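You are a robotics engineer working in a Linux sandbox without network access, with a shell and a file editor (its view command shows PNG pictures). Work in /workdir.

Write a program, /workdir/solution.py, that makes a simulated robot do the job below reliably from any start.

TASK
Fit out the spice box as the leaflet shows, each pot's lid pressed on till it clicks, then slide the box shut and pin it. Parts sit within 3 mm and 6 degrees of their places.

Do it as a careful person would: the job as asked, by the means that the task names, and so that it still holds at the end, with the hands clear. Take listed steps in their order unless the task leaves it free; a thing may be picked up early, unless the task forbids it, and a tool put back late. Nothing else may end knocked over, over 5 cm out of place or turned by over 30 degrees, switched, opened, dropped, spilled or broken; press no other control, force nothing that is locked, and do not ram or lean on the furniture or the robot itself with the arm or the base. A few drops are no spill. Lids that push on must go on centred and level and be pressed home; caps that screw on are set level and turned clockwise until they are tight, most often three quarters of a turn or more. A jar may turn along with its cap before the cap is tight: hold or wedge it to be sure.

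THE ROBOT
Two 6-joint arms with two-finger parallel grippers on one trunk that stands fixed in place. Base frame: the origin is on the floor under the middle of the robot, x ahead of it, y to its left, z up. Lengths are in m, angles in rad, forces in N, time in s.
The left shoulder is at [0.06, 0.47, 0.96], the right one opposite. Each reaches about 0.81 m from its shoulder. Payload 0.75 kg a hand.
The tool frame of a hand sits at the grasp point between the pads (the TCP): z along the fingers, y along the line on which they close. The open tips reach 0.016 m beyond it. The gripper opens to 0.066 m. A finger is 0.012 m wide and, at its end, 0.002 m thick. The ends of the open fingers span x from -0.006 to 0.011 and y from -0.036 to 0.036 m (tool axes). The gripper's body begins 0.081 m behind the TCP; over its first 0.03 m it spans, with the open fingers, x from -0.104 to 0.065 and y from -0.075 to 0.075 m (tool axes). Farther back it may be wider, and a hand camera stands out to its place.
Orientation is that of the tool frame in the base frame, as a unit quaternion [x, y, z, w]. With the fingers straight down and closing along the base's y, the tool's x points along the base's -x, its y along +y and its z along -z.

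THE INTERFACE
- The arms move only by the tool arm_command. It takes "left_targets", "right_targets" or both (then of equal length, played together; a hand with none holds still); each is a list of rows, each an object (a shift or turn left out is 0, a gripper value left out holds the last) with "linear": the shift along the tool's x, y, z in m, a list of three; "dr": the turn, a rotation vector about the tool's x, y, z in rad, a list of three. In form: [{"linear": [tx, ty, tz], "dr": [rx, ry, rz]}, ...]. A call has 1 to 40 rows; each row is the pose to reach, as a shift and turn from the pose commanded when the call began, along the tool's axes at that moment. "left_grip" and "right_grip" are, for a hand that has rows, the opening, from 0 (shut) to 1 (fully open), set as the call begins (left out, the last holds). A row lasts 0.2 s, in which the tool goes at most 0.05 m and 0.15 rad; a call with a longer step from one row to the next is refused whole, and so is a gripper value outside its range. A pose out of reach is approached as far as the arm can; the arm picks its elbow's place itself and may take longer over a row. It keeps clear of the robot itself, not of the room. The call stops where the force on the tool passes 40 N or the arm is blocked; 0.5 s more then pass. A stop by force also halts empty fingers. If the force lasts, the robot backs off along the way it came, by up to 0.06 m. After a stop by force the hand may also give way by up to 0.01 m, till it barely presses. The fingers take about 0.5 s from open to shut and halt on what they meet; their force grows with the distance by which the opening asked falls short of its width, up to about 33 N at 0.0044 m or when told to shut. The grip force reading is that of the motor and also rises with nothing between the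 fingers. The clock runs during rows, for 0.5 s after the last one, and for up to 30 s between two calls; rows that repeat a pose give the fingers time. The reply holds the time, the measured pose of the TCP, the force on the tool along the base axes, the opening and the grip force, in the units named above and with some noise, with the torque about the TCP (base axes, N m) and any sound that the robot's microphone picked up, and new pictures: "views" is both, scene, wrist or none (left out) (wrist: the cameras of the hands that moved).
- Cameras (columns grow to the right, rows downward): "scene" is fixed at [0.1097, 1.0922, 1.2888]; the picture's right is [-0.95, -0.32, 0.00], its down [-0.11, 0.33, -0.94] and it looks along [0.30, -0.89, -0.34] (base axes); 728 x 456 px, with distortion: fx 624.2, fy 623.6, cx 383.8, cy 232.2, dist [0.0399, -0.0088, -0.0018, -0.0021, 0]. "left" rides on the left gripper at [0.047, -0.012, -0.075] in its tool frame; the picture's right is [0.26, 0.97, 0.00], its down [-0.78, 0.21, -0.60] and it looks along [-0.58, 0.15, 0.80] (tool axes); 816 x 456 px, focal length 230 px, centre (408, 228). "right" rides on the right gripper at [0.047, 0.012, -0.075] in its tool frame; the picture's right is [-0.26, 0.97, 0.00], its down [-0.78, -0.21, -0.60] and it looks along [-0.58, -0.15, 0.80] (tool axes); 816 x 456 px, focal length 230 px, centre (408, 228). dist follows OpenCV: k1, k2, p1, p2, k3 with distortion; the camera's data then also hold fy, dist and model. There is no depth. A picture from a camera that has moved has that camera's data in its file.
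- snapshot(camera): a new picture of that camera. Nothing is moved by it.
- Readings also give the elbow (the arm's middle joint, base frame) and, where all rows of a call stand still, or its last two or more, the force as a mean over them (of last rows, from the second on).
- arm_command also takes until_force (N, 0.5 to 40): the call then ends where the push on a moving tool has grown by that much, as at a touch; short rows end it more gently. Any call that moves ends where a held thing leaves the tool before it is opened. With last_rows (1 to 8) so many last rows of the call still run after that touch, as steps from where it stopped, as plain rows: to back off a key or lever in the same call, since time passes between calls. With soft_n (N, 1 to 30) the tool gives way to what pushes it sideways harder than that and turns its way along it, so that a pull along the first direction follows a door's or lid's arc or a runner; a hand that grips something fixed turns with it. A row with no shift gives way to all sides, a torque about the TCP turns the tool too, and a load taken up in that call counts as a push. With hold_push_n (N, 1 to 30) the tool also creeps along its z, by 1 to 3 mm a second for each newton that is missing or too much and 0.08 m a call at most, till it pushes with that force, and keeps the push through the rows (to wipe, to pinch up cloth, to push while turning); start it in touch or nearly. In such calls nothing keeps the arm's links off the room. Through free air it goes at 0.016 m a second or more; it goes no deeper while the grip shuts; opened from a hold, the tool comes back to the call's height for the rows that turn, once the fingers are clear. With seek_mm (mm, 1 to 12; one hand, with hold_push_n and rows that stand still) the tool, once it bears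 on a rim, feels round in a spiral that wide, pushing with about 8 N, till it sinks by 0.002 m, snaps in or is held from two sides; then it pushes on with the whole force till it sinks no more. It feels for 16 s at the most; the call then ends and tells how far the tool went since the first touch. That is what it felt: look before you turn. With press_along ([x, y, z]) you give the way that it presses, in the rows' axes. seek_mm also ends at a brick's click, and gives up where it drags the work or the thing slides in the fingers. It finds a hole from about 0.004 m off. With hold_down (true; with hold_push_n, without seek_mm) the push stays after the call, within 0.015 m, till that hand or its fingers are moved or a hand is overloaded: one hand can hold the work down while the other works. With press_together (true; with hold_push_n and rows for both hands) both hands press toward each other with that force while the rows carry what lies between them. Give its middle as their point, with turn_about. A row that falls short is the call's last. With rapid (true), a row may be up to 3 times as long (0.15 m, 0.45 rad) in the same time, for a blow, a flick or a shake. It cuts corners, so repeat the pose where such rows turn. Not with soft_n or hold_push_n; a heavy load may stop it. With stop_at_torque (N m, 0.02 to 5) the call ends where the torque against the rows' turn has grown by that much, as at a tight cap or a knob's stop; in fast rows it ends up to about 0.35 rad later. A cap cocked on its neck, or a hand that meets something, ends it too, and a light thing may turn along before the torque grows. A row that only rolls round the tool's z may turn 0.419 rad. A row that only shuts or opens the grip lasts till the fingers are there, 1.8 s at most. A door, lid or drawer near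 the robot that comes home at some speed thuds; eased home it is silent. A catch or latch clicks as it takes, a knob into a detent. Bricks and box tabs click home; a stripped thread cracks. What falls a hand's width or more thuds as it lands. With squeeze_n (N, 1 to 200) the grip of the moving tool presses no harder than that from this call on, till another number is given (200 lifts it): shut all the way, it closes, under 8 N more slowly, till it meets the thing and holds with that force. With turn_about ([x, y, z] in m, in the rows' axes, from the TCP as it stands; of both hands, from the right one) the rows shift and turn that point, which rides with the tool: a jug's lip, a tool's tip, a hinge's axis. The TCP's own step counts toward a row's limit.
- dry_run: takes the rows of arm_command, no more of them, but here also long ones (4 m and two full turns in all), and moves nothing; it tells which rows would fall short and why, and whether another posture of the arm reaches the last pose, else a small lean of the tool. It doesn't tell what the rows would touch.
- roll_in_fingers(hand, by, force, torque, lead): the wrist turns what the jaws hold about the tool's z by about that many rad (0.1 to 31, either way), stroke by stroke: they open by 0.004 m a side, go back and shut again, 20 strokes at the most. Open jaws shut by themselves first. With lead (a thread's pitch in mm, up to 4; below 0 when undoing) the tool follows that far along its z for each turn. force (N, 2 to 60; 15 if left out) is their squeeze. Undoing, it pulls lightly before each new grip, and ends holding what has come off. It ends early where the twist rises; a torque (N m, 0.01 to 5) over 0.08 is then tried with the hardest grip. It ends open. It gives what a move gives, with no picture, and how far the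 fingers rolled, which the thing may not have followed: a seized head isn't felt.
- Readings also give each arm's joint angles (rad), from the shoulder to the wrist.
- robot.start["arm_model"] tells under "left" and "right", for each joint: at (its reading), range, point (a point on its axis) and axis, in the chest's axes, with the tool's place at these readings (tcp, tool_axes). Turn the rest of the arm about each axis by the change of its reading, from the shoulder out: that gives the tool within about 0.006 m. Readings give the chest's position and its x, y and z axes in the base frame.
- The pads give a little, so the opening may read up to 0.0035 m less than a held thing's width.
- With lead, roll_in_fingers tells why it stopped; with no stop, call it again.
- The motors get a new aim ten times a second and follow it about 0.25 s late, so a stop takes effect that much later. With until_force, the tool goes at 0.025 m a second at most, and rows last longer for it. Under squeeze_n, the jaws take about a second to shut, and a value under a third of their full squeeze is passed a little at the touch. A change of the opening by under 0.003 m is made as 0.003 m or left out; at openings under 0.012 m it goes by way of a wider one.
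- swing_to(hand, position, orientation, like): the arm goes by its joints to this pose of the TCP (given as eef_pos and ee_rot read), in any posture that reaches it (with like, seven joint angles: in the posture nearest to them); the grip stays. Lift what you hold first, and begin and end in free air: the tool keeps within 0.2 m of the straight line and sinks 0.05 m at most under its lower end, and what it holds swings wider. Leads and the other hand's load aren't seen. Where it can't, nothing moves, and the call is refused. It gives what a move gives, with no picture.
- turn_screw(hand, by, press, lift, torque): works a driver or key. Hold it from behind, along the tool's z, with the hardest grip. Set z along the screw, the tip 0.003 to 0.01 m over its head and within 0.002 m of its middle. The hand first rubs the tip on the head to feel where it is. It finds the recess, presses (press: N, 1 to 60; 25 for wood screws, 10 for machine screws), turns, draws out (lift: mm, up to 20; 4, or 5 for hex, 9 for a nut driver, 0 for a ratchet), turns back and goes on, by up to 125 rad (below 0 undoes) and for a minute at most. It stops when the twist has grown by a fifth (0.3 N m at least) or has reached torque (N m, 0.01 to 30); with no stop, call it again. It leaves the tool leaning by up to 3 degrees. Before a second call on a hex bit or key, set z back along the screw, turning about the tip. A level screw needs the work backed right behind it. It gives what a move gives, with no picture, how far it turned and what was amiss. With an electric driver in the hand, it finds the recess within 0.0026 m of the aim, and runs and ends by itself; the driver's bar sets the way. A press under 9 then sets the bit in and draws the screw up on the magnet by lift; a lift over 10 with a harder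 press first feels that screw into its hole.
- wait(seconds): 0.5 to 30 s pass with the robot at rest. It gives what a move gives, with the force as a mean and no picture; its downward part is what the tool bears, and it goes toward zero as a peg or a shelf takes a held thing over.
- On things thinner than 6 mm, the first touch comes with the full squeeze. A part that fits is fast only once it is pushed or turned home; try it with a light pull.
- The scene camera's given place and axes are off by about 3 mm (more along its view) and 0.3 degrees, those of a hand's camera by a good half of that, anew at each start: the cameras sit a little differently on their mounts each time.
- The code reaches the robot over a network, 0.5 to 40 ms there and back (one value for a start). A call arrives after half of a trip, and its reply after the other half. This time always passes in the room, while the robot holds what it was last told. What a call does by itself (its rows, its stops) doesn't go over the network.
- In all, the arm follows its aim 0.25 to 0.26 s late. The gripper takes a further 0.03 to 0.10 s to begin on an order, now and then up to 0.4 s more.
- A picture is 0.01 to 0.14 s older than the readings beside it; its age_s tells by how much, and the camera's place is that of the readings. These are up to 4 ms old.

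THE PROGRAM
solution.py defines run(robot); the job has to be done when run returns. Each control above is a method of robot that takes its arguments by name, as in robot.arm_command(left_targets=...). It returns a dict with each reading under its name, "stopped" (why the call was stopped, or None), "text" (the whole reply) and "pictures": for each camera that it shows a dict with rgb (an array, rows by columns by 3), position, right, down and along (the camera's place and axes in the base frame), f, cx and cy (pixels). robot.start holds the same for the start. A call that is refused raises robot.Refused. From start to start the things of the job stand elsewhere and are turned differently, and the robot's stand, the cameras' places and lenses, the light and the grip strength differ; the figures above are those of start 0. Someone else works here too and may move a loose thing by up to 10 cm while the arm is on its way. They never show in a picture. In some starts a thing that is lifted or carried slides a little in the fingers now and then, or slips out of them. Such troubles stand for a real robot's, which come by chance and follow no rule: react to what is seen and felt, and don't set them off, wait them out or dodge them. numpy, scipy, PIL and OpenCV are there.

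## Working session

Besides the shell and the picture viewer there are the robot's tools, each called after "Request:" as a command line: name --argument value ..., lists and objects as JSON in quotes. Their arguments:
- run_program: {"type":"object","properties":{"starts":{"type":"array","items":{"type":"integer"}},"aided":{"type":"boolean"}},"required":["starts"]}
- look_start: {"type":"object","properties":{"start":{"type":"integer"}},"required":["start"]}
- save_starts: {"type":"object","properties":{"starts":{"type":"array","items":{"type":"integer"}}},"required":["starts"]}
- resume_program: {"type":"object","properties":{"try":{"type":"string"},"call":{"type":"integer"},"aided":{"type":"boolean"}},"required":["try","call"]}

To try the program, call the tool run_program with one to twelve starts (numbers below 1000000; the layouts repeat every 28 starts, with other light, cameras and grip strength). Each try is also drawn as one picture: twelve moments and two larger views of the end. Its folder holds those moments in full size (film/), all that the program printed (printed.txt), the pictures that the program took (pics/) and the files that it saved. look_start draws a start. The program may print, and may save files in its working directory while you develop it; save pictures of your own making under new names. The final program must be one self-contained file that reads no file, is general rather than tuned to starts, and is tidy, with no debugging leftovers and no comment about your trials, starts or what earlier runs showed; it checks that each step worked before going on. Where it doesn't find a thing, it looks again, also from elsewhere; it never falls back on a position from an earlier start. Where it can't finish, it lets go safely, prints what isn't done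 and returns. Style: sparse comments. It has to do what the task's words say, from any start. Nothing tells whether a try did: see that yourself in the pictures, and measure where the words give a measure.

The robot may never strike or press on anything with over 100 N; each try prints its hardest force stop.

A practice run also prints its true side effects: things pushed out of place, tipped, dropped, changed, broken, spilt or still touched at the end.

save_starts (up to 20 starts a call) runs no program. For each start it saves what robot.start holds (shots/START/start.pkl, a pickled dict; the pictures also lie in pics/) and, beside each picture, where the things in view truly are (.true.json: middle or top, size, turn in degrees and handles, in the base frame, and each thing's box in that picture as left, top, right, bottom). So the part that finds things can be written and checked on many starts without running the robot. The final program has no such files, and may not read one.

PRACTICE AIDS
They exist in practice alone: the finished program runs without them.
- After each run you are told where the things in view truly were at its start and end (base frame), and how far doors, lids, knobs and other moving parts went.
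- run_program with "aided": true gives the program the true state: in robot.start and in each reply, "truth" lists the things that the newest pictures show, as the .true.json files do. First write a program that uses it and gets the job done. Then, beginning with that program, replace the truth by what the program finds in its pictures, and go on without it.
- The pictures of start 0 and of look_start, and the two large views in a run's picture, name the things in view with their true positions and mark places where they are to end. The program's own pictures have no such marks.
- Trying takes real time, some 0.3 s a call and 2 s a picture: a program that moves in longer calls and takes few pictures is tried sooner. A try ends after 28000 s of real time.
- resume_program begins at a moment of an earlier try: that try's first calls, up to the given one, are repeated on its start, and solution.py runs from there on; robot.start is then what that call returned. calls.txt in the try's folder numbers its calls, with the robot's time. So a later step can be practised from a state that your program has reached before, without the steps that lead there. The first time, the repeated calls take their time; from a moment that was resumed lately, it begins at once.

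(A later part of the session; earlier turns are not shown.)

```bash
cd /workdir; cat src/40_world.py
```

```text
# ---------------------------------------------------------------- what is where

STAND_HALF, STAND_SLOPE, STAND_SIZE = 0.21, 0.51, (0.2, 0.27)


def spread(*sigmas):
    return np.diag(np.square(sigmas))


class Thing:
    """A part. It lies on the table, sits in another part, or is held; `local` is its pose there."""

    def __init__(self, name, shape, rests=(np.eye(4),), turns=0, sides=1, least=0.55):
        self.name, self.shape, self.rests, self.turns, self.sides = name, shape, rests, turns, sides
        self.kind = " ".join(word for word in name.split() if word not in (*COLOURS, "lower", "upper"))
        self.rest = rests[0]
        self.place = self.holder = self.local = self.index = self.last = None
        self.trust, self.least = 0, least

    @property
    def known(self):
        return self.holder.known if isinstance(self.holder, Thing) else self.holder is not None or self.place is not None

    @property
    def pose(self):
        if self.holder is not None:
            return self.holder.pose @ self.local
        if self.place is None:
            raise Trouble(f"the {self.name} is out of sight")
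        return self.lying(self.place)

    def lying(self, place):
        return upright(place[0], place[1], TABLE, place[2]) @ self.rest

    def put_in(self, holder, local):
        self.holder, self.local, self.place = holder, local, None

    def lose(self):
        self.last = self.pose[:2, 3] if self.known else self.last
        self.holder = self.place = None

    def points(self, pose=None):
        return apply(self.pose if pose is None else pose, self.shape.points)


class World:
    """A Kalman filter over the arms' joint errors and the places of the things on the table."""

    def __init__(self, arms, things):
        self.arms, self.things = arms, things
        self.stand, self.corner = upright(0.6, -0.1, TABLE), np.array([0.4, -0.4])
        for k, arm in enumerate(arms):
            arm.index, arm.seen_at = slice(6 * k, 6 * k + 6), arm.q
        for k, thing in enumerate(things):
            thing.index = slice(12 + 3 * k, 15 + 3 * k)
        self.cov = np.zeros((12 + 3 * len(things),) * 2)
        for arm in arms:
            self.doubt(arm, 0.006, 0.055)

    def doubt(self, arm, shift, turn):
        undo = np.linalg.inv(arm.jacobian(arm.q))
        self.cov[arm.index, arm.index] += undo @ spread(*[shift] * 3, *[turn] * 3) @ undo.T + shift ** 2 * np.eye(6)

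    def loosen(self, thing, shift, turn):
        self.cov[thing.index, thing.index] += spread(shift, shift, turn if thing.turns else 0)

    def lay(self, thing, place, shift, turn, rest=None):
        thing.place, thing.holder = np.array(place) * (1.0, 1.0, bool(thing.turns)), None
        thing.rest = thing.rest if rest is None else rest
        self.cov[thing.index], self.cov[:, thing.index] = 0, 0
        self.loosen(thing, shift, turn)

    def occluders(self, view, but):
        back = inv(view.camera)
        return [(t.shape, back @ t.pose) for t in self.things if t.known and t is not but]

    def relative(self, view, thing):
        """The thing's pose in the camera frame, and its derivative by the filter's state."""
        T, arm = thing.pose, view.arm
        J = arm.jacobian(view.q + arm.offset)
        G = np.zeros((6, len(self.cov)))
        G[:, arm.index] = -J
        G[:3, arm.index] -= np.cross(J[3:].T, T[:3, 3] - arm.fk(view.q + arm.offset)[:3, 3]).T
        G[:2, thing.index] = np.c_[np.eye(2), np.cross(UP, T[:3, 3] - thing.place)[:2]]
        G[5, thing.index.stop - 1] = 1
        return inv(view.camera) @ T, np.vstack([T[:3, :3].T @ G[:3], T[:3, :3].T @ G[3:]])

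    def misfit(self, X, shape):
        """Covariance of the errors in one picture that don't average out."""
        middle = apply(X, shape.middle)
        far, size = np.linalg.norm(middle), np.linalg.norm(shape.high - shape.low)
        ray, pixel = X[:3, :3].T @ unit(middle), far / FOCAL
        C = spread(*[0.2 * MM + 0.3 * pixel] * 3, *[0.002 + 0.8 * pixel / size] * 3)
        C[:3, :3] += np.outer(ray, ray) * (far * (0.003 + 0.9 * pixel / size)) ** 2
        return C

    def absorb(self, view, thing, match):
        soften = np.linalg.inv(np.eye(6) + match.info @ self.misfit(match.X, thing.shape))
        info, gone = soften @ match.info, 0
        for _ in range(3):
            X, G = self.relative(view, thing)
            gain = self.cov @ G.T @ np.linalg.inv(np.eye(6) + info @ G @ self.cov @ G.T)
            total = gain @ (soften @ match.pull + info @ (np.dot(G, gone + np.zeros(len(self.cov))) - twist(inv(match.X) @ X)))
            for arm in self.arms:
                arm.offset = arm.offset + (total - gone)[arm.index]
            for other in self.things:
                if other.place is not None:
                    other.place = other.place + (total - gone)[other.index]
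            gone = total
        self.cov = self.cov - gain @ info @ G @ self.cov
        self.cov = (self.cov + self.cov.T) / 2

    def in_view(self, view, thing):
        """The share of the thing's edges that this picture should show."""
        X = inv(view.camera) @ thing.pose
        if np.linalg.norm(X[:3, 3]) > 0.5:
            return 0.0
        P, _, sure = thing.shape.edges(inv(X)[:3, 3])
        return view.visible(X, P[sure], self.occluders(view, thing)).mean()

    def track(self, view, thing):
        """Look for a thing at the place where it should be, or a little beside it if it was pushed."""
        X, G = self.relative(view, thing)
        prior, others = G @ self.cov @ G.T, self.occluders(view, thing)
        if np.sqrt(np.trace(prior[:2, :2])) > 0.035 * np.linalg.norm(X[:3, 3]) + 0.003:
            return self.search(view, thing)
        prior += self.misfit(X, thing.shape)
        match = view.fit(thing.shape, X, prior, others)
        shove = np.zeros(3)
        if match.quality < 0.8 and match.seen > 0.3:
            own = G[:, thing.index] * (0.005, 0.005, 0.05 * bool(thing.turns))
            pushed = view.fit(thing.shape, X, prior + own @ own.T, others)
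            if pushed.quality > max(match.quality + 0.1, thing.least):
                match, shove = pushed, (0.005, 0.05)
        likeness = view.likeness(thing.shape, match.X, others)
        if hasattr(self, "note") and (np.linalg.norm(X[:3, 3]) < 0.17 and (match.quality < 0.7 or likeness < 0.5) or any(shove)): self.note("  track", thing.name, f"q {match.quality:.2f} seen {match.seen:.2f} like {likeness:.2f}", any(shove) and twist(inv(X) @ match.X) * 1000)
        if match.seen > 0.12 and (match.quality > 0.7 or match.quality > 0.5 and likeness > 0.5):
            self.loosen(thing, *shove[:2])
            self.absorb(view, thing, match)
            return True
        return False

    def candidates(self, view, thing, rest):
        """Places on the table at which the picture has roughly the thing's colours and edges."""
        shape, back = thing.shape, inv(view.camera)
        colour, skin = next(iter(shape.skin.items()))
        size, skin = np.linalg.norm(shape.high - shape.low), apply(rest, skin)
        cell = 0.006 if size > 0.1 else 0.0025
        grid = np.stack(np.meshgrid(np.arange(0.26, 0.86, cell), np.arange(-0.66, 0.6, cell),
                                    TABLE + skin[:, 2].mean()), -1)[:, :, 0]
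        C = apply(back, grid)
        heat = lookup(view.colour(colour), project(C)) * view.shows(C) * (np.linalg.norm(C, axis=2) < 0.5)
        heat[heat > 0.1] *= view.visible(back, grid[heat > 0.1], self.occluders(view, thing), -4 * MM)
        heat = cv2.GaussianBlur(np.float32(heat * (heat > 0.1)), (0, 0), 0.7 * np.sqrt(skin.var(0).sum()) / cell)
        tops = np.argwhere((heat == cv2.dilate(heat, np.ones((7, 7)))) & (heat > 0.025))
        steps = 7 if thing.turns else 13
        offsets = np.array(spots(*[np.arange(-steps, steps + 1) * cell] * 2, 0))
        yaws = np.arange(thing.turns or 1) * 2 * np.pi / (thing.turns or 1)
        found = []
        for top in sorted(map(tuple, tops), key=lambda top: -heat[top])[:5]:
            for yaw in yaws:
                middle = grid[top] - rot((0, 0, yaw)) @ skin.mean(0)
                X = back @ upright(*middle, yaw) @ rest
                shifts = (offsets @ back[:3, :3].T)[:, None]
                P, T, sure = shape.edges(inv(X)[:3, 3])
                keep = np.flatnonzero(sure)[::1 + sure.sum() // 80]
                normal = image_motion(X[:3, :3], apply(X, P[keep]), T[keep] @ X[:3, :3].T)[0]
                bins = np.rint(np.arctan2(normal[:, 1], normal[:, 0]) * 8 / np.pi).astype(int) % 8
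                C = apply(X, P[keep]) + shifts
                ok = view.shows(C)
                edges = lookup(view.contrast(), project(C))[:, np.arange(len(keep)), bins]
                score = (edges * ok).sum(1) / (ok.sum(1) + 0.3 * len(keep))
                for name, P in shape.skin.items():
                    C = apply(X, P) + shifts
                    score *= np.minimum(0.25 + lookup(view.colour(name), project(C)).mean(1) * 1.5, 1)
                k = score.argmax()
                found.append((score[k], np.r_[(middle + offsets[k])[:2], yaw]))
        best = []
        for score, place in sorted(found, key=lambda entry: -entry[0]):
            if score > 0.15 and all(np.hypot(*(place - other)[:2]) > size / 3 or abs(wrap((place - other)[2])) > 0.6 for other in best):
                best.append(place)
        return best[:6]

    def attempt(self, view, thing, rest, place):
        """Fit the thing at a place; None unless it is convincing."""
        before = thing.place, thing.rest, thing.holder, self.cov.copy()
        self.lay(thing, place, 0.03, 0.09, rest)
        X, G = self.relative(view, thing)
        prior, ray = G @ self.cov @ G.T, X[:3, :3].T @ unit(apply(X, thing.shape.middle))
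        bearing = (np.eye(3) - np.outer(ray, ray)) @ np.c_[np.eye(3), np.cross(thing.shape.middle, np.eye(3))]
        prior -= prior @ bearing.T @ np.linalg.solve(bearing @ prior @ bearing.T + 0.004 ** 2 * np.eye(3), bearing @ prior)
        others = self.occluders(view, thing)
        match = view.fit(thing.shape, X, prior + self.misfit(X, thing.shape), others)
        if hasattr(self, "spy"): self.spy(view, thing, match)
        good = (match.seen > 0.6 and match.quality > thing.least and not self.crowded(thing)
                and view.likeness(thing.shape, match.X, others) > 0.5 and self.halo(view, thing, match) < 0.3)
        thing.place, thing.rest, thing.holder, self.cov = before
        base = view.camera @ match.X @ inv(rest)
        return (match, rest, np.r_[base[:2, 3], yaw_of(base)]) if good else None

    def search(self, view, thing):
        """Look for a thing anywhere in the picture."""
        found = [self.attempt(view, thing, rest, place) for rest in thing.rests for place in self.candidates(view, thing, rest)]
        found = sorted(filter(None, found), key=lambda entry: -entry[0].quality)
        if not found:
            return False
        match, rest, place = found[0]
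        for k in range(1, thing.sides):
            other = self.attempt(view, thing, rest, found[0][2] + (0, 0, 2 * np.pi * k / thing.sides))
            if other and other[0].quality > match.quality:
                match, rest, place = other
        if thing.place is None or rest is not thing.rest or not self.expected(view, thing, match):
            self.lay(thing, place, 0.03, 0.5, rest)
        self.absorb(view, thing, match)
        return True

    def expected(self, view, thing, match):
        X, G = self.relative(view, thing)
        d = twist(inv(X) @ match.X)
        n = 6 if thing.turns else 3
        return d[:n] @ np.linalg.solve((G @ self.cov @ G.T + 4 * self.misfit(X, thing.shape))[:n, :n], d[:n]) < 20

    def halo(self, view, thing, match):
        """How much of the thing's colour lies just outside its outline."""
        def hull(shape, X):
            return cv2.convexHull(np.int32(np.clip(project(apply(X, shape.points)), -2000, 2000)))

        ring = np.zeros(view.free.shape, np.uint8)
        cv2.polylines(ring, [hull(thing.shape, match.X)], True, 1, 13)
        for shape, X in [(thing.shape, match.X), *self.occluders(view, thing)]:
            if apply(X, shape.points)[:, 2].min() > 0.01:
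                cv2.polylines(ring, [hull(shape, X)], True, 0, 5)
                cv2.fillConvexPoly(ring, hull(shape, X), 0)
        ring &= view.free
        return (view.colour(next(iter(thing.shape.skin))) * ring).sum() / (ring.sum() + 1)

    def crowded(self, thing):
        """Whether a larger thing lies at this thing's place."""
        for other in self.things:
            if other.place is not None and other is not thing and other.shape.radius >= thing.shape.radius:
                P = apply(inv(other.pose), apply(thing.pose, thing.shape.middle))
                if (np.abs(P - other.shape.middle) < (other.shape.high - other.shape.low) / 2).all():
                    return True
        return False

    def line_score(self, views, P, along):
        """How clearly the pictures show edges through each set of points P (sets, points, 3)."""
        total = count = 0
        for view in views:
            back = inv(view.camera)
            C = apply(back, P)
            ok = view.shows(C) & (np.linalg.norm(C, axis=-1) < 0.5)
            d = project(C + 0.001 * along @ back[:3, :3].T) - project(C)
            bins = np.rint(np.arctan2(d[..., 0], -d[..., 1]) * 8 / np.pi).astype(int) % 8
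            total = total + (np.take_along_axis(lookup(view.contrast(), project(C)), bins[..., None], -1)[..., 0] * ok).sum(1)
            count = count + ok.sum(1)
        return total / (count + 0.3 * P.shape[1])

    def find_furniture(self, views):
        """The table's near right corner, and the foot of the leaflet's stand."""
        outermost = np.vstack([t.points() for t in self.things if t.known]).min(0)
        for k, first, run in ((0, 0.2, np.arange(-0.45, 0.3, 0.012)), (1, -0.7, np.arange(0.38, 0.62, 0.008))):
            across, along = np.eye(3)[[k, 1 - k]]
            tried = np.arange(first, outermost[k] - 0.004, 0.002)
            P = [np.outer(run - run.mean(), along + slant * across) + run.mean() * along + at * across + TABLE * UP
                 for at in tried for slant in np.linspace(-0.02, 0.02, 7)]
            score = self.line_score(views, np.array(P), along)
            self.corner[k] = tried[score.argmax() // 7] if score.max() > 0.35 else outermost[k]
        slope = np.array([STAND_SLOPE, 0, 1])
        sheet = np.array(spots((0,), np.linspace(-0.19, 0.19, 12), 0) + [h * slope + (0, y, 0) for h in np.arange(0.01, 0.09, 0.015) for y in (-STAND_HALF, STAND_HALF)])
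        along = np.array([(0, 1, 0)] * 12 + [unit(slope)] * 12)
        shifts = np.array(spots(np.arange(0.56, 0.8, 0.004), np.arange(-0.3, 0.1, 0.005), TABLE))
        best = 0
        for yaw in np.arange(-12, 13, 1.5) * DEG:
            R = rot((0, 0, yaw))
            score = self.line_score(views, sheet @ R.T + shifts[:, None], along @ R.T)
            if score.max() > best:
                best, self.stand = score.max(), upright(*shifts[score.argmax()], yaw)
        return best

    def clearance(self, P, ignore=(), sideways=1.0):
        """How near the points come to the stand or to any thing."""
        x, y, z = apply(inv(self.stand), P).T
        gap = np.max([0.89 * (STAND_SLOPE * z - x), np.abs(y) - STAND_HALF, x - STAND_SIZE[0], z - STAND_SIZE[1]], 0).min() - 0.008
        low, high = P.min(0), P.max(0)
        for thing in self.things:
            if thing.known and thing not in ignore:
                T = thing.pose
                if np.linalg.norm(T[:3, 3] - np.clip(T[:3, 3], low, high)) < thing.shape.radius + 0.08:
                    gap = min(gap, thing.shape.distance(apply(inv(T), P), sideways))
        return gap

    def on_table(self, P):
        """How far sets of points keep from the table's near and right edges."""
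        return (P[..., :2] - self.corner).min((-1, -2))

    def observe(self, view, seek=()):
        """Update from one picture; returns the things that it showed. Those to seek are searched for anywhere in it."""
        arm = view.arm
        moved = np.linalg.norm(view.q - arm.seen_at)
        self.cov[arm.index, arm.index] += np.eye(6) * (0.0008 ** 2 + 0.002 ** 2 * moved)
        arm.seen_at, seen = view.q, []
        for thing in self.things:
            share = self.in_view(view, thing) if thing.place is not None else 0
            if share > 0.15 and not self.crowded(thing) and self.track(view, thing):
                thing.trust = min(thing.trust + 1, 3)
            elif thing.holder is not None:
                continue
            elif (share > 0.8 or thing in seek) and self.search(view, thing):
                thing.trust = 1
            else:
                thing.trust -= int(share > 0.8 or thing.place is not None and self.crowded(thing))
                if thing.trust <= 0:
                    thing.lose()
                continue
            seen.append(thing)
        return seen + [t for t in seek if isinstance(t.holder, Thing) and t.holder in seen and self.locate(view, t)]

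    def locate(self, view, thing):
        """Measure where a part sits in its holder."""
        X, others = inv(view.camera) @ thing.pose, self.occluders(view, thing)
        match = view.fit(thing.shape, X, spread(2.5 * MM, 2.5 * MM, 0.4 * MM, 0.006, 0.006, 0.01 * bool(thing.turns)), others)
        if hasattr(self, "note"): self.note("locate", thing.name, f"q {match.quality:.2f} seen {match.seen:.2f} like {view.likeness(thing.shape, match.X, others):.2f}", twist(inv(X) @ match.X) * 1000)
        if match.quality > 0.55 and match.seen > 0.2:
            thing.local = thing.local @ inv(X) @ match.X
            return True
        return False


def footprint(P, step=0.012):
    """Points on and within the outline that the points P have from above."""
    hull = cv2.convexHull(np.float32(P[:, :2]))[:, 0]
    hull = np.vstack([hull, hull[:1]])
    way = np.r_[0, np.cumsum(np.linalg.norm(np.diff(hull, axis=0), axis=1))]
    at = np.linspace(0, way[-1], int(way[-1] / step) + 1, endpoint=False)
    rim = np.c_[np.interp(at, way, hull[:, 0]), np.interp(at, way, hull[:, 1]), 0 * at]
    return np.vstack([rim, (rim[::3] + rim.mean(0)) / 2, rim.mean(0)])


def placed(poses, P):
    return P @ np.swapaxes(poses[..., :3, :3], -1, -2) + poses[..., None, :3, 3]


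def distance_from(outline, P):
    """How far sets of points keep from the outline that some other points have from above."""
    origin, cell = np.array([0.1, -0.85]), 0.002
    free = np.ones((800, 450), np.uint8)
    cv2.fillConvexPoly(free, cv2.convexHull(np.int32(np.rint((outline[:, :2] - origin) / cell))), 0)
    return lookup(cv2.distanceTransform(free, cv2.DIST_L2, 5) * cell, (P[..., :2] - origin) / cell).min(-1)


COLOUR_CELLS = {"red": (-1, 1), "yellow": (1, 1), "green": (-1, -1), "blue": (1, -1)}
PIN_LYING = frame((-0.0225, 0, 0.007), rot((0, np.pi / 2, 0)))


def make_things():
    things = [Thing("box", box_shape(), turns=36, sides=4, least=0.76), Thing("rack", rack_shape(True), turns=36, least=0.7),
              Thing("sliding lid", cover_shape(), turns=36)]
    things += [Thing(f"{colour} pot", pot_shape(colour)) for colour in COLOUR_CELLS]
    things += [Thing(f"{colour} pot lid", lid_shape(colour)) for colour in COLOUR_CELLS]
    things += [Thing("pin", pin_shape(), [PIN_LYING], turns=24, sides=2)]
    racked = frame((0, 0, 0.006))
    return things + [Thing(f"{name} divider", divider_shape(name == "lower"), [racked], turns=36) for name in ("lower", "upper")]
```

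```bash
cd /workdir; cat src/50_hands.py src/55_room.py
```

```text
# ---------------------------------------------------------------- looking, taking and putting

PAD = np.array([3, 0, 13]) * MM
HOVER = 0.04
TURNS = np.array([upright(0, 0, 0, k * np.pi / 12) for k in range(24)])
LOOKOUTS = [(0.35, 0.1, 0), (0.42, 0.1, 0.25), (0.52, 0.15, 0.4), (0.55, 0.42, 0.4), (0.43, 0.42, 0.25), (0.33, 0.33, 0)]

Way = namedtuple("Way", "cost arm grip turn")


def above(T, height):
    return T + np.outer(np.r_[UP, 0], (0, 0, 0, height))


def within(A, B, shift, turn):
    d = twist(inv(A) @ B)
    return np.linalg.norm(d[:3]) < shift and np.linalg.norm(d[3:]) < turn


def between_pads(T, deeper=True):
    """The part of a small motion in the tool frame that the shut jaws allow."""
    return frame(PAD) @ nudge(twist(frame(-PAD) @ T @ frame(PAD)) * (1, 0, deeper, 0, 1, 0)) @ frame(-PAD)


class Grip:
    """A hand pose in a thing's frame; `turns` are the thing's poses that come to the same hold.

    Lengths in mm: the width held, the openings to come and to go with, and the room that the hand needs.
    """

    def __init__(self, point, yaw, lean, width, opening, release, cost=0.0, rest=np.eye(4), tight=2.5, turns=TURNS[:1]):
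        R = pointing(yaw, lean)
        self.tool, self.turns = inv(rest) @ frame(np.array(point) * MM - R @ PAD, R), turns
        self.width, self.opening, self.release, self.tight = np.array([width, opening, release, tight]) * MM
        self.cost = cost + abs(lean)


class Hands:
    def __init__(self, robot):
        self.robot = robot
        self.left, self.right = self.arms = [Arm(robot, "left"), Arm(robot, "right")]
        self.world = World(self.arms, make_things())
        self.things = {thing.name: thing for thing in self.world.things}

    def side(self, arm):
        return 1 if arm is self.left else -1

    def family(self, thing):
        return [t for t in self.world.things if thing and (t is thing or t.holder is thing)]

    def travel(self, arm, goal, gap=None):
        """Take the hand to a pose, only as high over the things as it must go."""
        start, load = arm.pose, self.family(arm.held)
        P = hand_points(round(max(arm.gap, gap or 0), 3))
        if arm.held:
            P = np.vstack([P, arm.held.points(arm.held.local)])
        floor = TABLE + 0.035 * any(not t.known for t in self.world.things)
        middle = (start[:3, 3] + goal[:3, 3]) / 2
        back = 0.3 * (arm.shoulder - middle) * (1, 1, 0) + middle
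        ahead = pointing(np.arctan2(*(back - arm.shoulder)[1::-1]))
        for z in np.arange(min(start[2, 3], goal[2, 3], 1.0), 1.01, 0.015):
            ends = [above(T, max(z - T[2, 3], 0)) for T in (start, goal)]
            for via in ([], *([frame((*back[:2], z), R)] for R in (start[:3, :3], goal[:3, :3], ahead))):
                poses = [start, ends[0], *via, ends[1], goal]
                legs = [arm.route(A, B) if np.abs(A - B).max() > 1e-6 else [] for A, B in zip(poses, poses[1:])]
                if all(leg is not None for leg in legs):
                    sweep = (apply(arm.fk(q), P) for leg in legs[1:-1] for q in leg)
                    if all(min(Q[:, 2].min() - floor, self.world.clearance(Q, load, 0.5)) > 0.011 for Q in sweep):
                        return arm.follow([q for leg in legs for q in leg], gap)
        raise Trouble(f"no free way for the {arm.name} arm")

    def park(self, arm):
        rest = frame((0.24, 0.52 * self.side(arm), 0.98), pointing(0))
        if np.linalg.norm(arm.error(rest)[:3]) > 0.05:
            self.travel(arm, rest)

    def use(self, arm):
        self.park(self.right if arm is self.left else self.left)

    def look(self, arm, seek=(), gap=None):
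        view = arm.look(gap)
        view.felt = arm.held and self.feel(view)
        view.seen = self.world.observe(view, seek)
        return view

    def feel(self, view):
        """Measure how the held thing sits in the fingers."""
        arm, thing = view.arm, view.arm.held
        lever = np.eye(6)
        lever[:3, 3:] = np.cross(apply(inv(arm.taken), PAD), np.eye(3)).T
        lever = lever @ np.kron(np.eye(2), arm.taken[:3, :3].T)
        deep = 0.2 if thing.kind == "divider" else 1.0  # its height can't be told from its edges
        plays = spread(1.2 * MM, 0.5 * MM, 1.2 * MM * deep, 0.012, 0.03, 0.012), spread(5 * MM, 0.8 * MM, 5 * MM * deep, 0.012, 0.15, 0.012)
        others = self.world.occluders(view, thing)
        firm, slid = (view.fit(thing.shape, inv(arm.mount) @ arm.taken, lever @ play @ lever.T, others) for play in plays)
        for match in (firm, slid):
            match.quality *= np.abs(rotvec(arm.mount @ match.X @ inv(arm.taken))[::2]).max() < 0.06
        match = slid if slid.quality > firm.quality + 0.06 else firm
        self.note(f"feel {thing.name} q {firm.quality:.2f} {slid.quality:.2f} seen {match.seen:.2f} gap {arm.gap * 1000:.1f}", twist(frame(-PAD) @ arm.mount @ match.X @ arm.hold.tool @ frame(PAD)) * 1000)
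        clear = match.quality > 0.55 and match.seen > (0.5 if thing.kind == "pin" else 0.1)
        if clear:
            thing.local = arm.mount @ match.X
            arm.taken = between_pads(thing.local @ inv(arm.taken), match is slid) @ arm.taken
        return clear

    def survey(self):
        """Calibrate the cameras and find the things."""
        world, views = self.world, []
        wanted = [thing for thing in world.things if "divider" not in thing.name]
        for arm in (self.right, self.left):
            self.use(arm)
            for k, (x, y, lean) in enumerate(LOOKOUTS):
                self.travel(arm, frame((x, y * self.side(arm), 0.97), pointing(0, lean)))
                if k == 0:
                    calibrate_camera(arm, [(arm.look(gap).rgb, arm.gap) for gap in (MAX_GAP, 0.045, 0.03)])
                for gap in sorted((0.005, MAX_GAP), key=lambda gap: abs(gap - arm.gap)):
                    views.append(self.look(arm, [t for t in wanted if not t.known], gap))
                    views[-1].cache.clear()
        for arm in self.arms:
            world.doubt(arm, 0.002, 0.012)
        for thing in wanted:
            world.loosen(thing, 0.003, 0.02)
        for view in views:
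            world.observe(view, [t for t in wanted if not t.known])
            view.cache.clear()
        world.find_furniture(views[::2])

    def inspect(self, point, seek):
        """Look at a point of the table, each time from a somewhat different side."""
        holding = [arm for arm in self.arms if arm.held]
        aim = np.array([-0.09, 0, 0.12 + 0.05 * bool(holding) + RNG.uniform(0, 0.03)])
        options = []
        for arm in holding or self.arms:
            for yaw in np.arange(12) * np.pi / 6:
                for R in (pointing(yaw, lean) for lean in (0, 0.25, 0.5)):
                    T = frame(np.r_[point, TABLE + 0.02] - R @ aim, R)
                    options.append((arm.strain(T) + np.hypot(*R[:2, 2]) + RNG.uniform(0, 0.8), arm, T))
        for cost, arm, T in sorted(options, key=lambda option: option[0]):
            if cost < np.inf and self.world.clearance(apply(T, hand_points(MAX_GAP)), self.family(arm.held)) > 0.02:
                self.use(arm)
                self.travel(arm, T, None if holding else MAX_GAP)
                return self.look(arm, seek).seen
        return []

    def find(self, thing):
        """Look for a thing, first round the place where it was, then all over the table."""
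        last = thing.pose[:2, 3] if thing.known else thing.last
        points = [] if last is None else [last + RNG.normal(0, 0.015 * k, 2) for k in range(4)]
        points += [(x, y) for x in (0.42, 0.64) for y in np.linspace(-0.48, 0.36, 5)[::1 if x < 0.5 else -1]]
        for k, point in enumerate(points):
            if k == 4:
                thing.lose()
            if thing in self.inspect(point, [thing] + [t for t in self.world.things if not t.known and t is not thing]):
                return
        raise Trouble(f"the {thing.name} is nowhere to be seen")

    def best_pose(self, grip, poses, costs, gap, ignore, limit=np.inf):
        """Of some poses of a thing, the cheapest at which the hand has room with this grip: its cost and number."""
        best = None
        for k in np.argsort(costs)[:60]:
            if costs[k] >= limit:
                break
            Q = apply(poses[k] @ grip.tool, hand_points(gap))
            if Q[:, 2].min() < TABLE + 1 * MM:
                continue
            room = self.world.clearance(np.vstack([Q + h * UP for h in (0, 0.02, 0.05)]), ignore)
            if room > grip.tight and costs[k] + 100 * max(0.01 - room, 0) < limit:
                limit, best = costs[k] + 100 * max(0.01 - room, 0), k
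        return limit, best

    def ways(self, thing, grips, arms, ignore=(), spare=1.5):
        """The ways to take a thing where it lies, from the cheapest to those that cost `spare` more."""
        options = [(arm.strain(thing.pose @ grip.turns @ grip.tool) + grip.cost, arm, grip) for arm in arms for grip in grips]
        ways, limit = [], np.inf
        for costs, arm, grip in sorted(options, key=lambda option: option[0].min()):
            cost, k = self.best_pose(grip, thing.pose @ grip.turns, costs, grip.opening, [*self.family(thing), *ignore], limit)
            if k is not None:
                ways.append(Way(cost, arm, grip, grip.turns[k]))
                limit = min(limit, cost + spare)
        return sorted(ways, key=lambda way: way.cost)

    def plan(self, thing, ways, goals, costs=0.0):
        """The cheapest of the ways to get a thing to one of the goals: the way, and the goal's number."""
        limit, best = np.inf, (None, None)
        for way in ways:
            total = way.cost + costs + way.arm.strain(goals @ way.grip.tool)
            limit, k = self.best_pose(way.grip, goals, total, way.grip.release, self.family(thing), limit)
            best = best if k is None else (way, k)
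        return best

    def take(self, thing, way):
        """Pick a thing up; False if it is not where it was thought to be."""
        arm, grip, planned = way.arm, way.grip, thing.pose
        self.use(arm)
        self.travel(arm, above(planned @ way.turn @ grip.tool, HOVER), grip.opening)
        for height in (0.018, 0.0):
            seen = thing in self.look(arm, [thing]).seen
            self.note("take", thing.name, seen, twist(inv(planned) @ thing.pose) * 1000 if thing.known else None)
            if not (thing.known and (seen or height == 0) and within(planned, thing.pose, 0.007, 0.12)):
                arm.move(above(arm.pose, 0.02))
                if not seen:
                    self.find(thing)
                return False
            T = above(thing.pose @ way.turn @ grip.tool, height)
            arm.move(T, step=0.007)
            if arm.error(T)[2] < -0.006:
                raise Trouble(f"the fingers came down on something at the {thing.name}")
            arm.trim(T, height=(1 if height == 0 else 3) * MM)
        self.note("err", arm.error(T) * 1000)
        arm.taken = between_pads(inv(arm.pose) @ thing.pose @ way.turn @ grip.tool) @ inv(grip.tool)
        arm.grip(0, 5)
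        self.note("gap", round(arm.gap * 1000, 1), arm.error(T) * 1000)
        if not max(0.3 * grip.width, grip.width - 4.5 * MM) < arm.gap < grip.width + 2.5 * MM:
            arm.grip(grip.opening)
            raise Trouble(f"the fingers did not close on the {thing.name} as they should")
        arm.origin = thing.pose @ way.turn, thing.holder
        thing.put_in(arm, arm.taken)
        arm.held, arm.hold = thing, grip
        return True

    def hand_for(self, arm, T, height=0.0):
        """The hand's pose that holds the thing this high above the pose T."""
        return above(T, height) @ inv(arm.held.local)

    def steer(self, arm, T, lead=(0, 0, 0), **tolerances):
        """Move the held thing to a nearby pose; its point `lead` matters most. False if it comes down on something."""
        goal = self.hand_for(arm, T)
        arm.move(goal, step=0.007)
        if arm.error(goal)[2] < -0.005:
            return False
        arm.trim(goal, point=apply(arm.held.local, lead), **tolerances)
        return True

    def lift(self, arm):
        arm.move(above(arm.pose, 0.022))
        self.look(arm)

    def let_go(self, arm, holder=None):
        thing, T = arm.held, arm.held.pose
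        arm.held, thing.trust = None, 2
        if holder:
            thing.put_in(holder, inv(holder.pose) @ T)
        else:
            thing.rest = thing.rests[0]
            base = T @ inv(thing.rest)
            self.world.lay(thing, (*base[:2, 3], yaw_of(base)), 0.002, 0.04)
        arm.grip(arm.hold.release, 5)
        arm.move(above(arm.pose, HOVER), step=0.015)

    def put_down(self, arm, T, holder=None):
        self.travel(arm, self.hand_for(arm, T, 0.025))
        for attempt in range(5):
            self.look(arm)
            aim = shifted(T, attempt * 0.6 * MM * heading(2.4 * attempt))
            self.steer(arm, above(aim, 0.014), side=(0.5 if arm.held.kind == "divider" else 1.5) * MM, height=3 * MM)
            goal = self.hand_for(arm, aim, -0.001)
            arm.move(goal, step=0.005)
            if arm.error(goal)[2] > -0.007:
                break
            self.note("put_down stuck", arm.error(goal) * 1000)
        self.let_go(arm, holder)

    def put_back(self, arm):
        arm.move(above(arm.pose, 0.03))
        self.look(arm)
        self.put_down(arm, *arm.origin)

    def note(self, *words):
        pass
# ---------------------------------------------------------------- making room

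LEANS = (0, 0.15, 0.3, 0.45, 0.6, 0.75, 0.9, 1.0)
FLIPS = (0, np.pi)


def pin_grip(flip, lean, roll=0.0, aside=0.0, skew=None):
    """A grip on the lying pin's head, rolled about it or off centre (mm); or on its shaft, which the jaws then turn by `skew`."""
    if skew is None:
        turn = frame((0, aside * MM, 0), rot((0, 0, roll)))
        return Grip((15.5, 0, 8.3), flip, lean, 14, 28, 22, 2 * abs(roll) + abs(aside) / 5, PIN_LYING, -2 if aside else 2, turn[None])
    pivot = inv(PIN_LYING) @ frame((-6 * MM, 0, 0))
    turn = pivot @ upright(0, 0, 0, skew) @ inv(pivot)
    return Grip((-6, 0, 6.5), flip, lean, 5.8, 18 + 24 * abs(skew), 14, 1 + abs(skew), PIN_LYING, 2, turn[None])


# Grips to carry each kind of thing with.
CARRY = {
    "box": [Grip(point, yaw + flip, lean, 9, 30, 22) for flip in FLIPS for lean in LEANS[:5]
            for point, yaw in [((x, y, 50), 0) for x in (-22, 17) for y in (-66.5, 66.5)] + [((-69, y, 50), np.pi / 2) for y in (-20, 20)]],
    "sliding lid": [Grip((64, 0, 10 + 4 * lean), side * np.pi / 2, lean, 14, 30, 24) for side in (-1, 1) for lean in LEANS[:6]],
    "pot": [Grip((0, 0, 17), 0, lean, 50, 66, 62, turns=TURNS) for lean in LEANS]
           + [Grip((-x, 0, 24), 0, lean, 50, 66, 62, x / 6, turns=TURNS) for x in (3, 6, 9) for lean in (0.75, 0.83, 0.91)],
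    "pot lid": [Grip((0, 0, 13 + 3 * np.cos(lean) + 5 * np.sin(lean)), 0, lean, 14, 30, 20, tight=1.5, turns=TURNS) for lean in LEANS],
    "pin": [pin_grip(flip, lean, *way) for lean in LEANS for flip in FLIPS
            for way in [(roll, aside) for roll in (0, -0.1, 0.1, -0.22, 0.22) for aside in (0, -6.5, 6.5)]
            + [(0, 0, skew) for skew in (-0.7, -0.35, 0, 0.35, 0.7)]]}


class Mover(Hands):
    """Rearranges the loose things on the table."""

    def loose(self):
        return [t for t in self.world.things if t.kind in CARRY and t.place is not None]

    def zone(self, thing, height):
        """Points of a thing, and those of the hand that will come for it, up to a height above the table."""
        P = [thing.points()]
        if thing.kind in CARRY and thing.kind != "box":
            for way in self.ways(thing, CARRY[thing.kind], self.arms, self.loose(), 0)[:1]:
                P.append(apply(thing.pose @ way.turn @ way.grip.tool, hand_points(way.grip.opening)))
        P = np.vstack(P)
        return P[(P[:, 2] < TABLE + height) | (np.arange(len(P)) < len(thing.shape.points))]

    def relocate(self, thing, merit, extra=np.zeros((0, 3)), reserved=None, gain=0.3):
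        """Carry a thing to the spot that `merit` finds cheapest, or first something that lies there; False if nothing is gained.

        extra are points in the thing's frame that need room as well; reserved are points on the table to keep away from.
        """
        world, rest = self.world, thing.rests[0]
        xs, ys = np.arange(world.corner[0] + 0.03, 0.68, 0.018), np.arange(world.corner[1] + 0.03, 0.42, 0.018)
        bases = (np.array([upright(x, y, TABLE) for x in xs for y in ys])[:, None] @ TURNS[:24 if thing.turns else 1]).reshape(-1, 4, 4)
        inside = world.on_table(placed(bases, footprint(thing.points(rest), 0.02)))
        bases = np.vstack([[thing.pose @ inv(thing.rest)], bases[inside > 0.012]])
        costs = merit(bases @ rest) + np.r_[0, (5 if thing.turns else 15) * np.maximum(0.06 - inside[inside > 0.012], 0)]
        keep = np.union1d(0, np.argsort(costs + np.linalg.norm(bases[:, :3, 3] - bases[0, :3, 3], axis=1))[:6000])
        bases, costs = bases[keep], costs[keep]

        own = footprint(np.vstack([thing.points(rest), apply(rest, extra)]))
        P, height = placed(bases, own), thing.points(rest)[:, 2].max() + 0.01
        others = [t for t in world.things if t.place is not None and t is not thing]
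        fixed = [apply(world.stand, spots((-0.01, STAND_SIZE[0]), (-STAND_HALF, STAND_HALF), 0))] + [reserved] * (reserved is not None)
        gaps = np.array([distance_from(outline, P) for outline in [self.zone(t, height) for t in others] + fixed])
        crowding = np.where(gaps > 0.008, 25 * np.maximum(0.03 - gaps, 0), np.inf)
        movable = [t for t in others if t.kind in CARRY and t.kind != "box" and reserved is None]
        present = costs[0] + crowding[:, 0].sum()
        if np.isfinite(present) and present < (costs + np.minimum(crowding, 2.0).sum(0)).min() + gain:
            return False

        ways = self.ways(thing, CARRY[thing.kind], self.arms, spare=2.5)
        if not ways:
            return self.unblock(thing)
        goals = bases[:, None] @ TURNS[:1 if thing.turns else 24:2] @ rest
        costs = costs + np.linalg.norm(bases[:, :3, 3] - bases[0, :3, 3], axis=1)
        carry = np.min([way.cost + way.arm.strain(goals @ way.grip.tool).min(1) for way in ways[:24]], 0)
        while True:
            price = np.array([2.0 if t in movable else np.inf for t in others] + [np.inf] * len(fixed))[:, None]
            total = costs + np.minimum(crowding, price).sum(0)
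            total[(total > present - gain) | (np.arange(len(total)) == 0)] = np.inf
            best = (total + carry).argmin()
            offenders = [t for t, cost in zip(others, crowding[:, best]) if cost > 2.0]
            if not offenders or np.isinf(total[best]):
                break
            if self.stow(offenders[0], P[best]):
                return True
            movable.remove(offenders[0])
        total[np.isinf(crowding).any(0)] = np.inf
        some = np.argsort(total + carry)[:300]
        goals = goals[some].reshape(-1, 4, 4)
        way, k = self.plan(thing, ways, goals, np.repeat(total[some], len(goals) // len(some)))
        self.note("relocate", thing.name, "present %.2f" % present, way and (way.arm.name, round(way.cost, 2), round(way.grip.cost, 2), twist(goals[k] @ inv(rest))[[0, 1, 5]] * 1000, "total %.2f" % total[some][k * len(some) // len(goals)]))
        if way and self.take(thing, way):
            self.lift(way.arm)
            self.put_down(way.arm, goals[k])
        return way is not None

    def ease(self, poses, grips, arms):
        """How hard it is to take a thing at these poses; beyond reach it grows with the distance."""
        cost = np.min([arm.strain(poses[:, None] @ grip.turns[::3] @ grip.tool).min(1) + grip.cost for arm in arms for grip in grips], 0)
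        far = np.min([np.linalg.norm(poses[:, :2, 3] - arm.shoulder[:2], axis=1) for arm in arms], 0)
        return np.where(np.isfinite(cost), 2 * cost, 20 * far)

    def stow(self, thing, reserved):
        """Move a thing out of the way."""
        grips = [grip for grip in CARRY[thing.kind] if grip.cost < 0.5]
        arms = [self.right] if thing.turns else self.arms
        return self.relocate(thing, lambda poses: self.ease(poses, grips, arms) / 2, reserved=reserved)

    def unblock(self, thing):
        """Move a neighbour that keeps the hand from a thing."""
        others = [t for t in self.loose() if t is not thing and t not in self.waiting]
        for way in self.ways(thing, CARRY[thing.kind], self.arms, others, 0)[:1]:
            Q = apply(thing.pose @ way.turn @ way.grip.tool, hand_points(way.grip.opening))
            for other in sorted(others, key=lambda t: t.shape.distance(apply(inv(t.pose), Q)))[:2]:
                self.waiting.append(thing)
                try:
                    if self.stow(other, np.vstack([thing.points(), Q[Q[:, 2] < other.points()[:, 2].max() + 0.01]])):
                        return True
                finally:
                    self.waiting.pop()
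        return False
```

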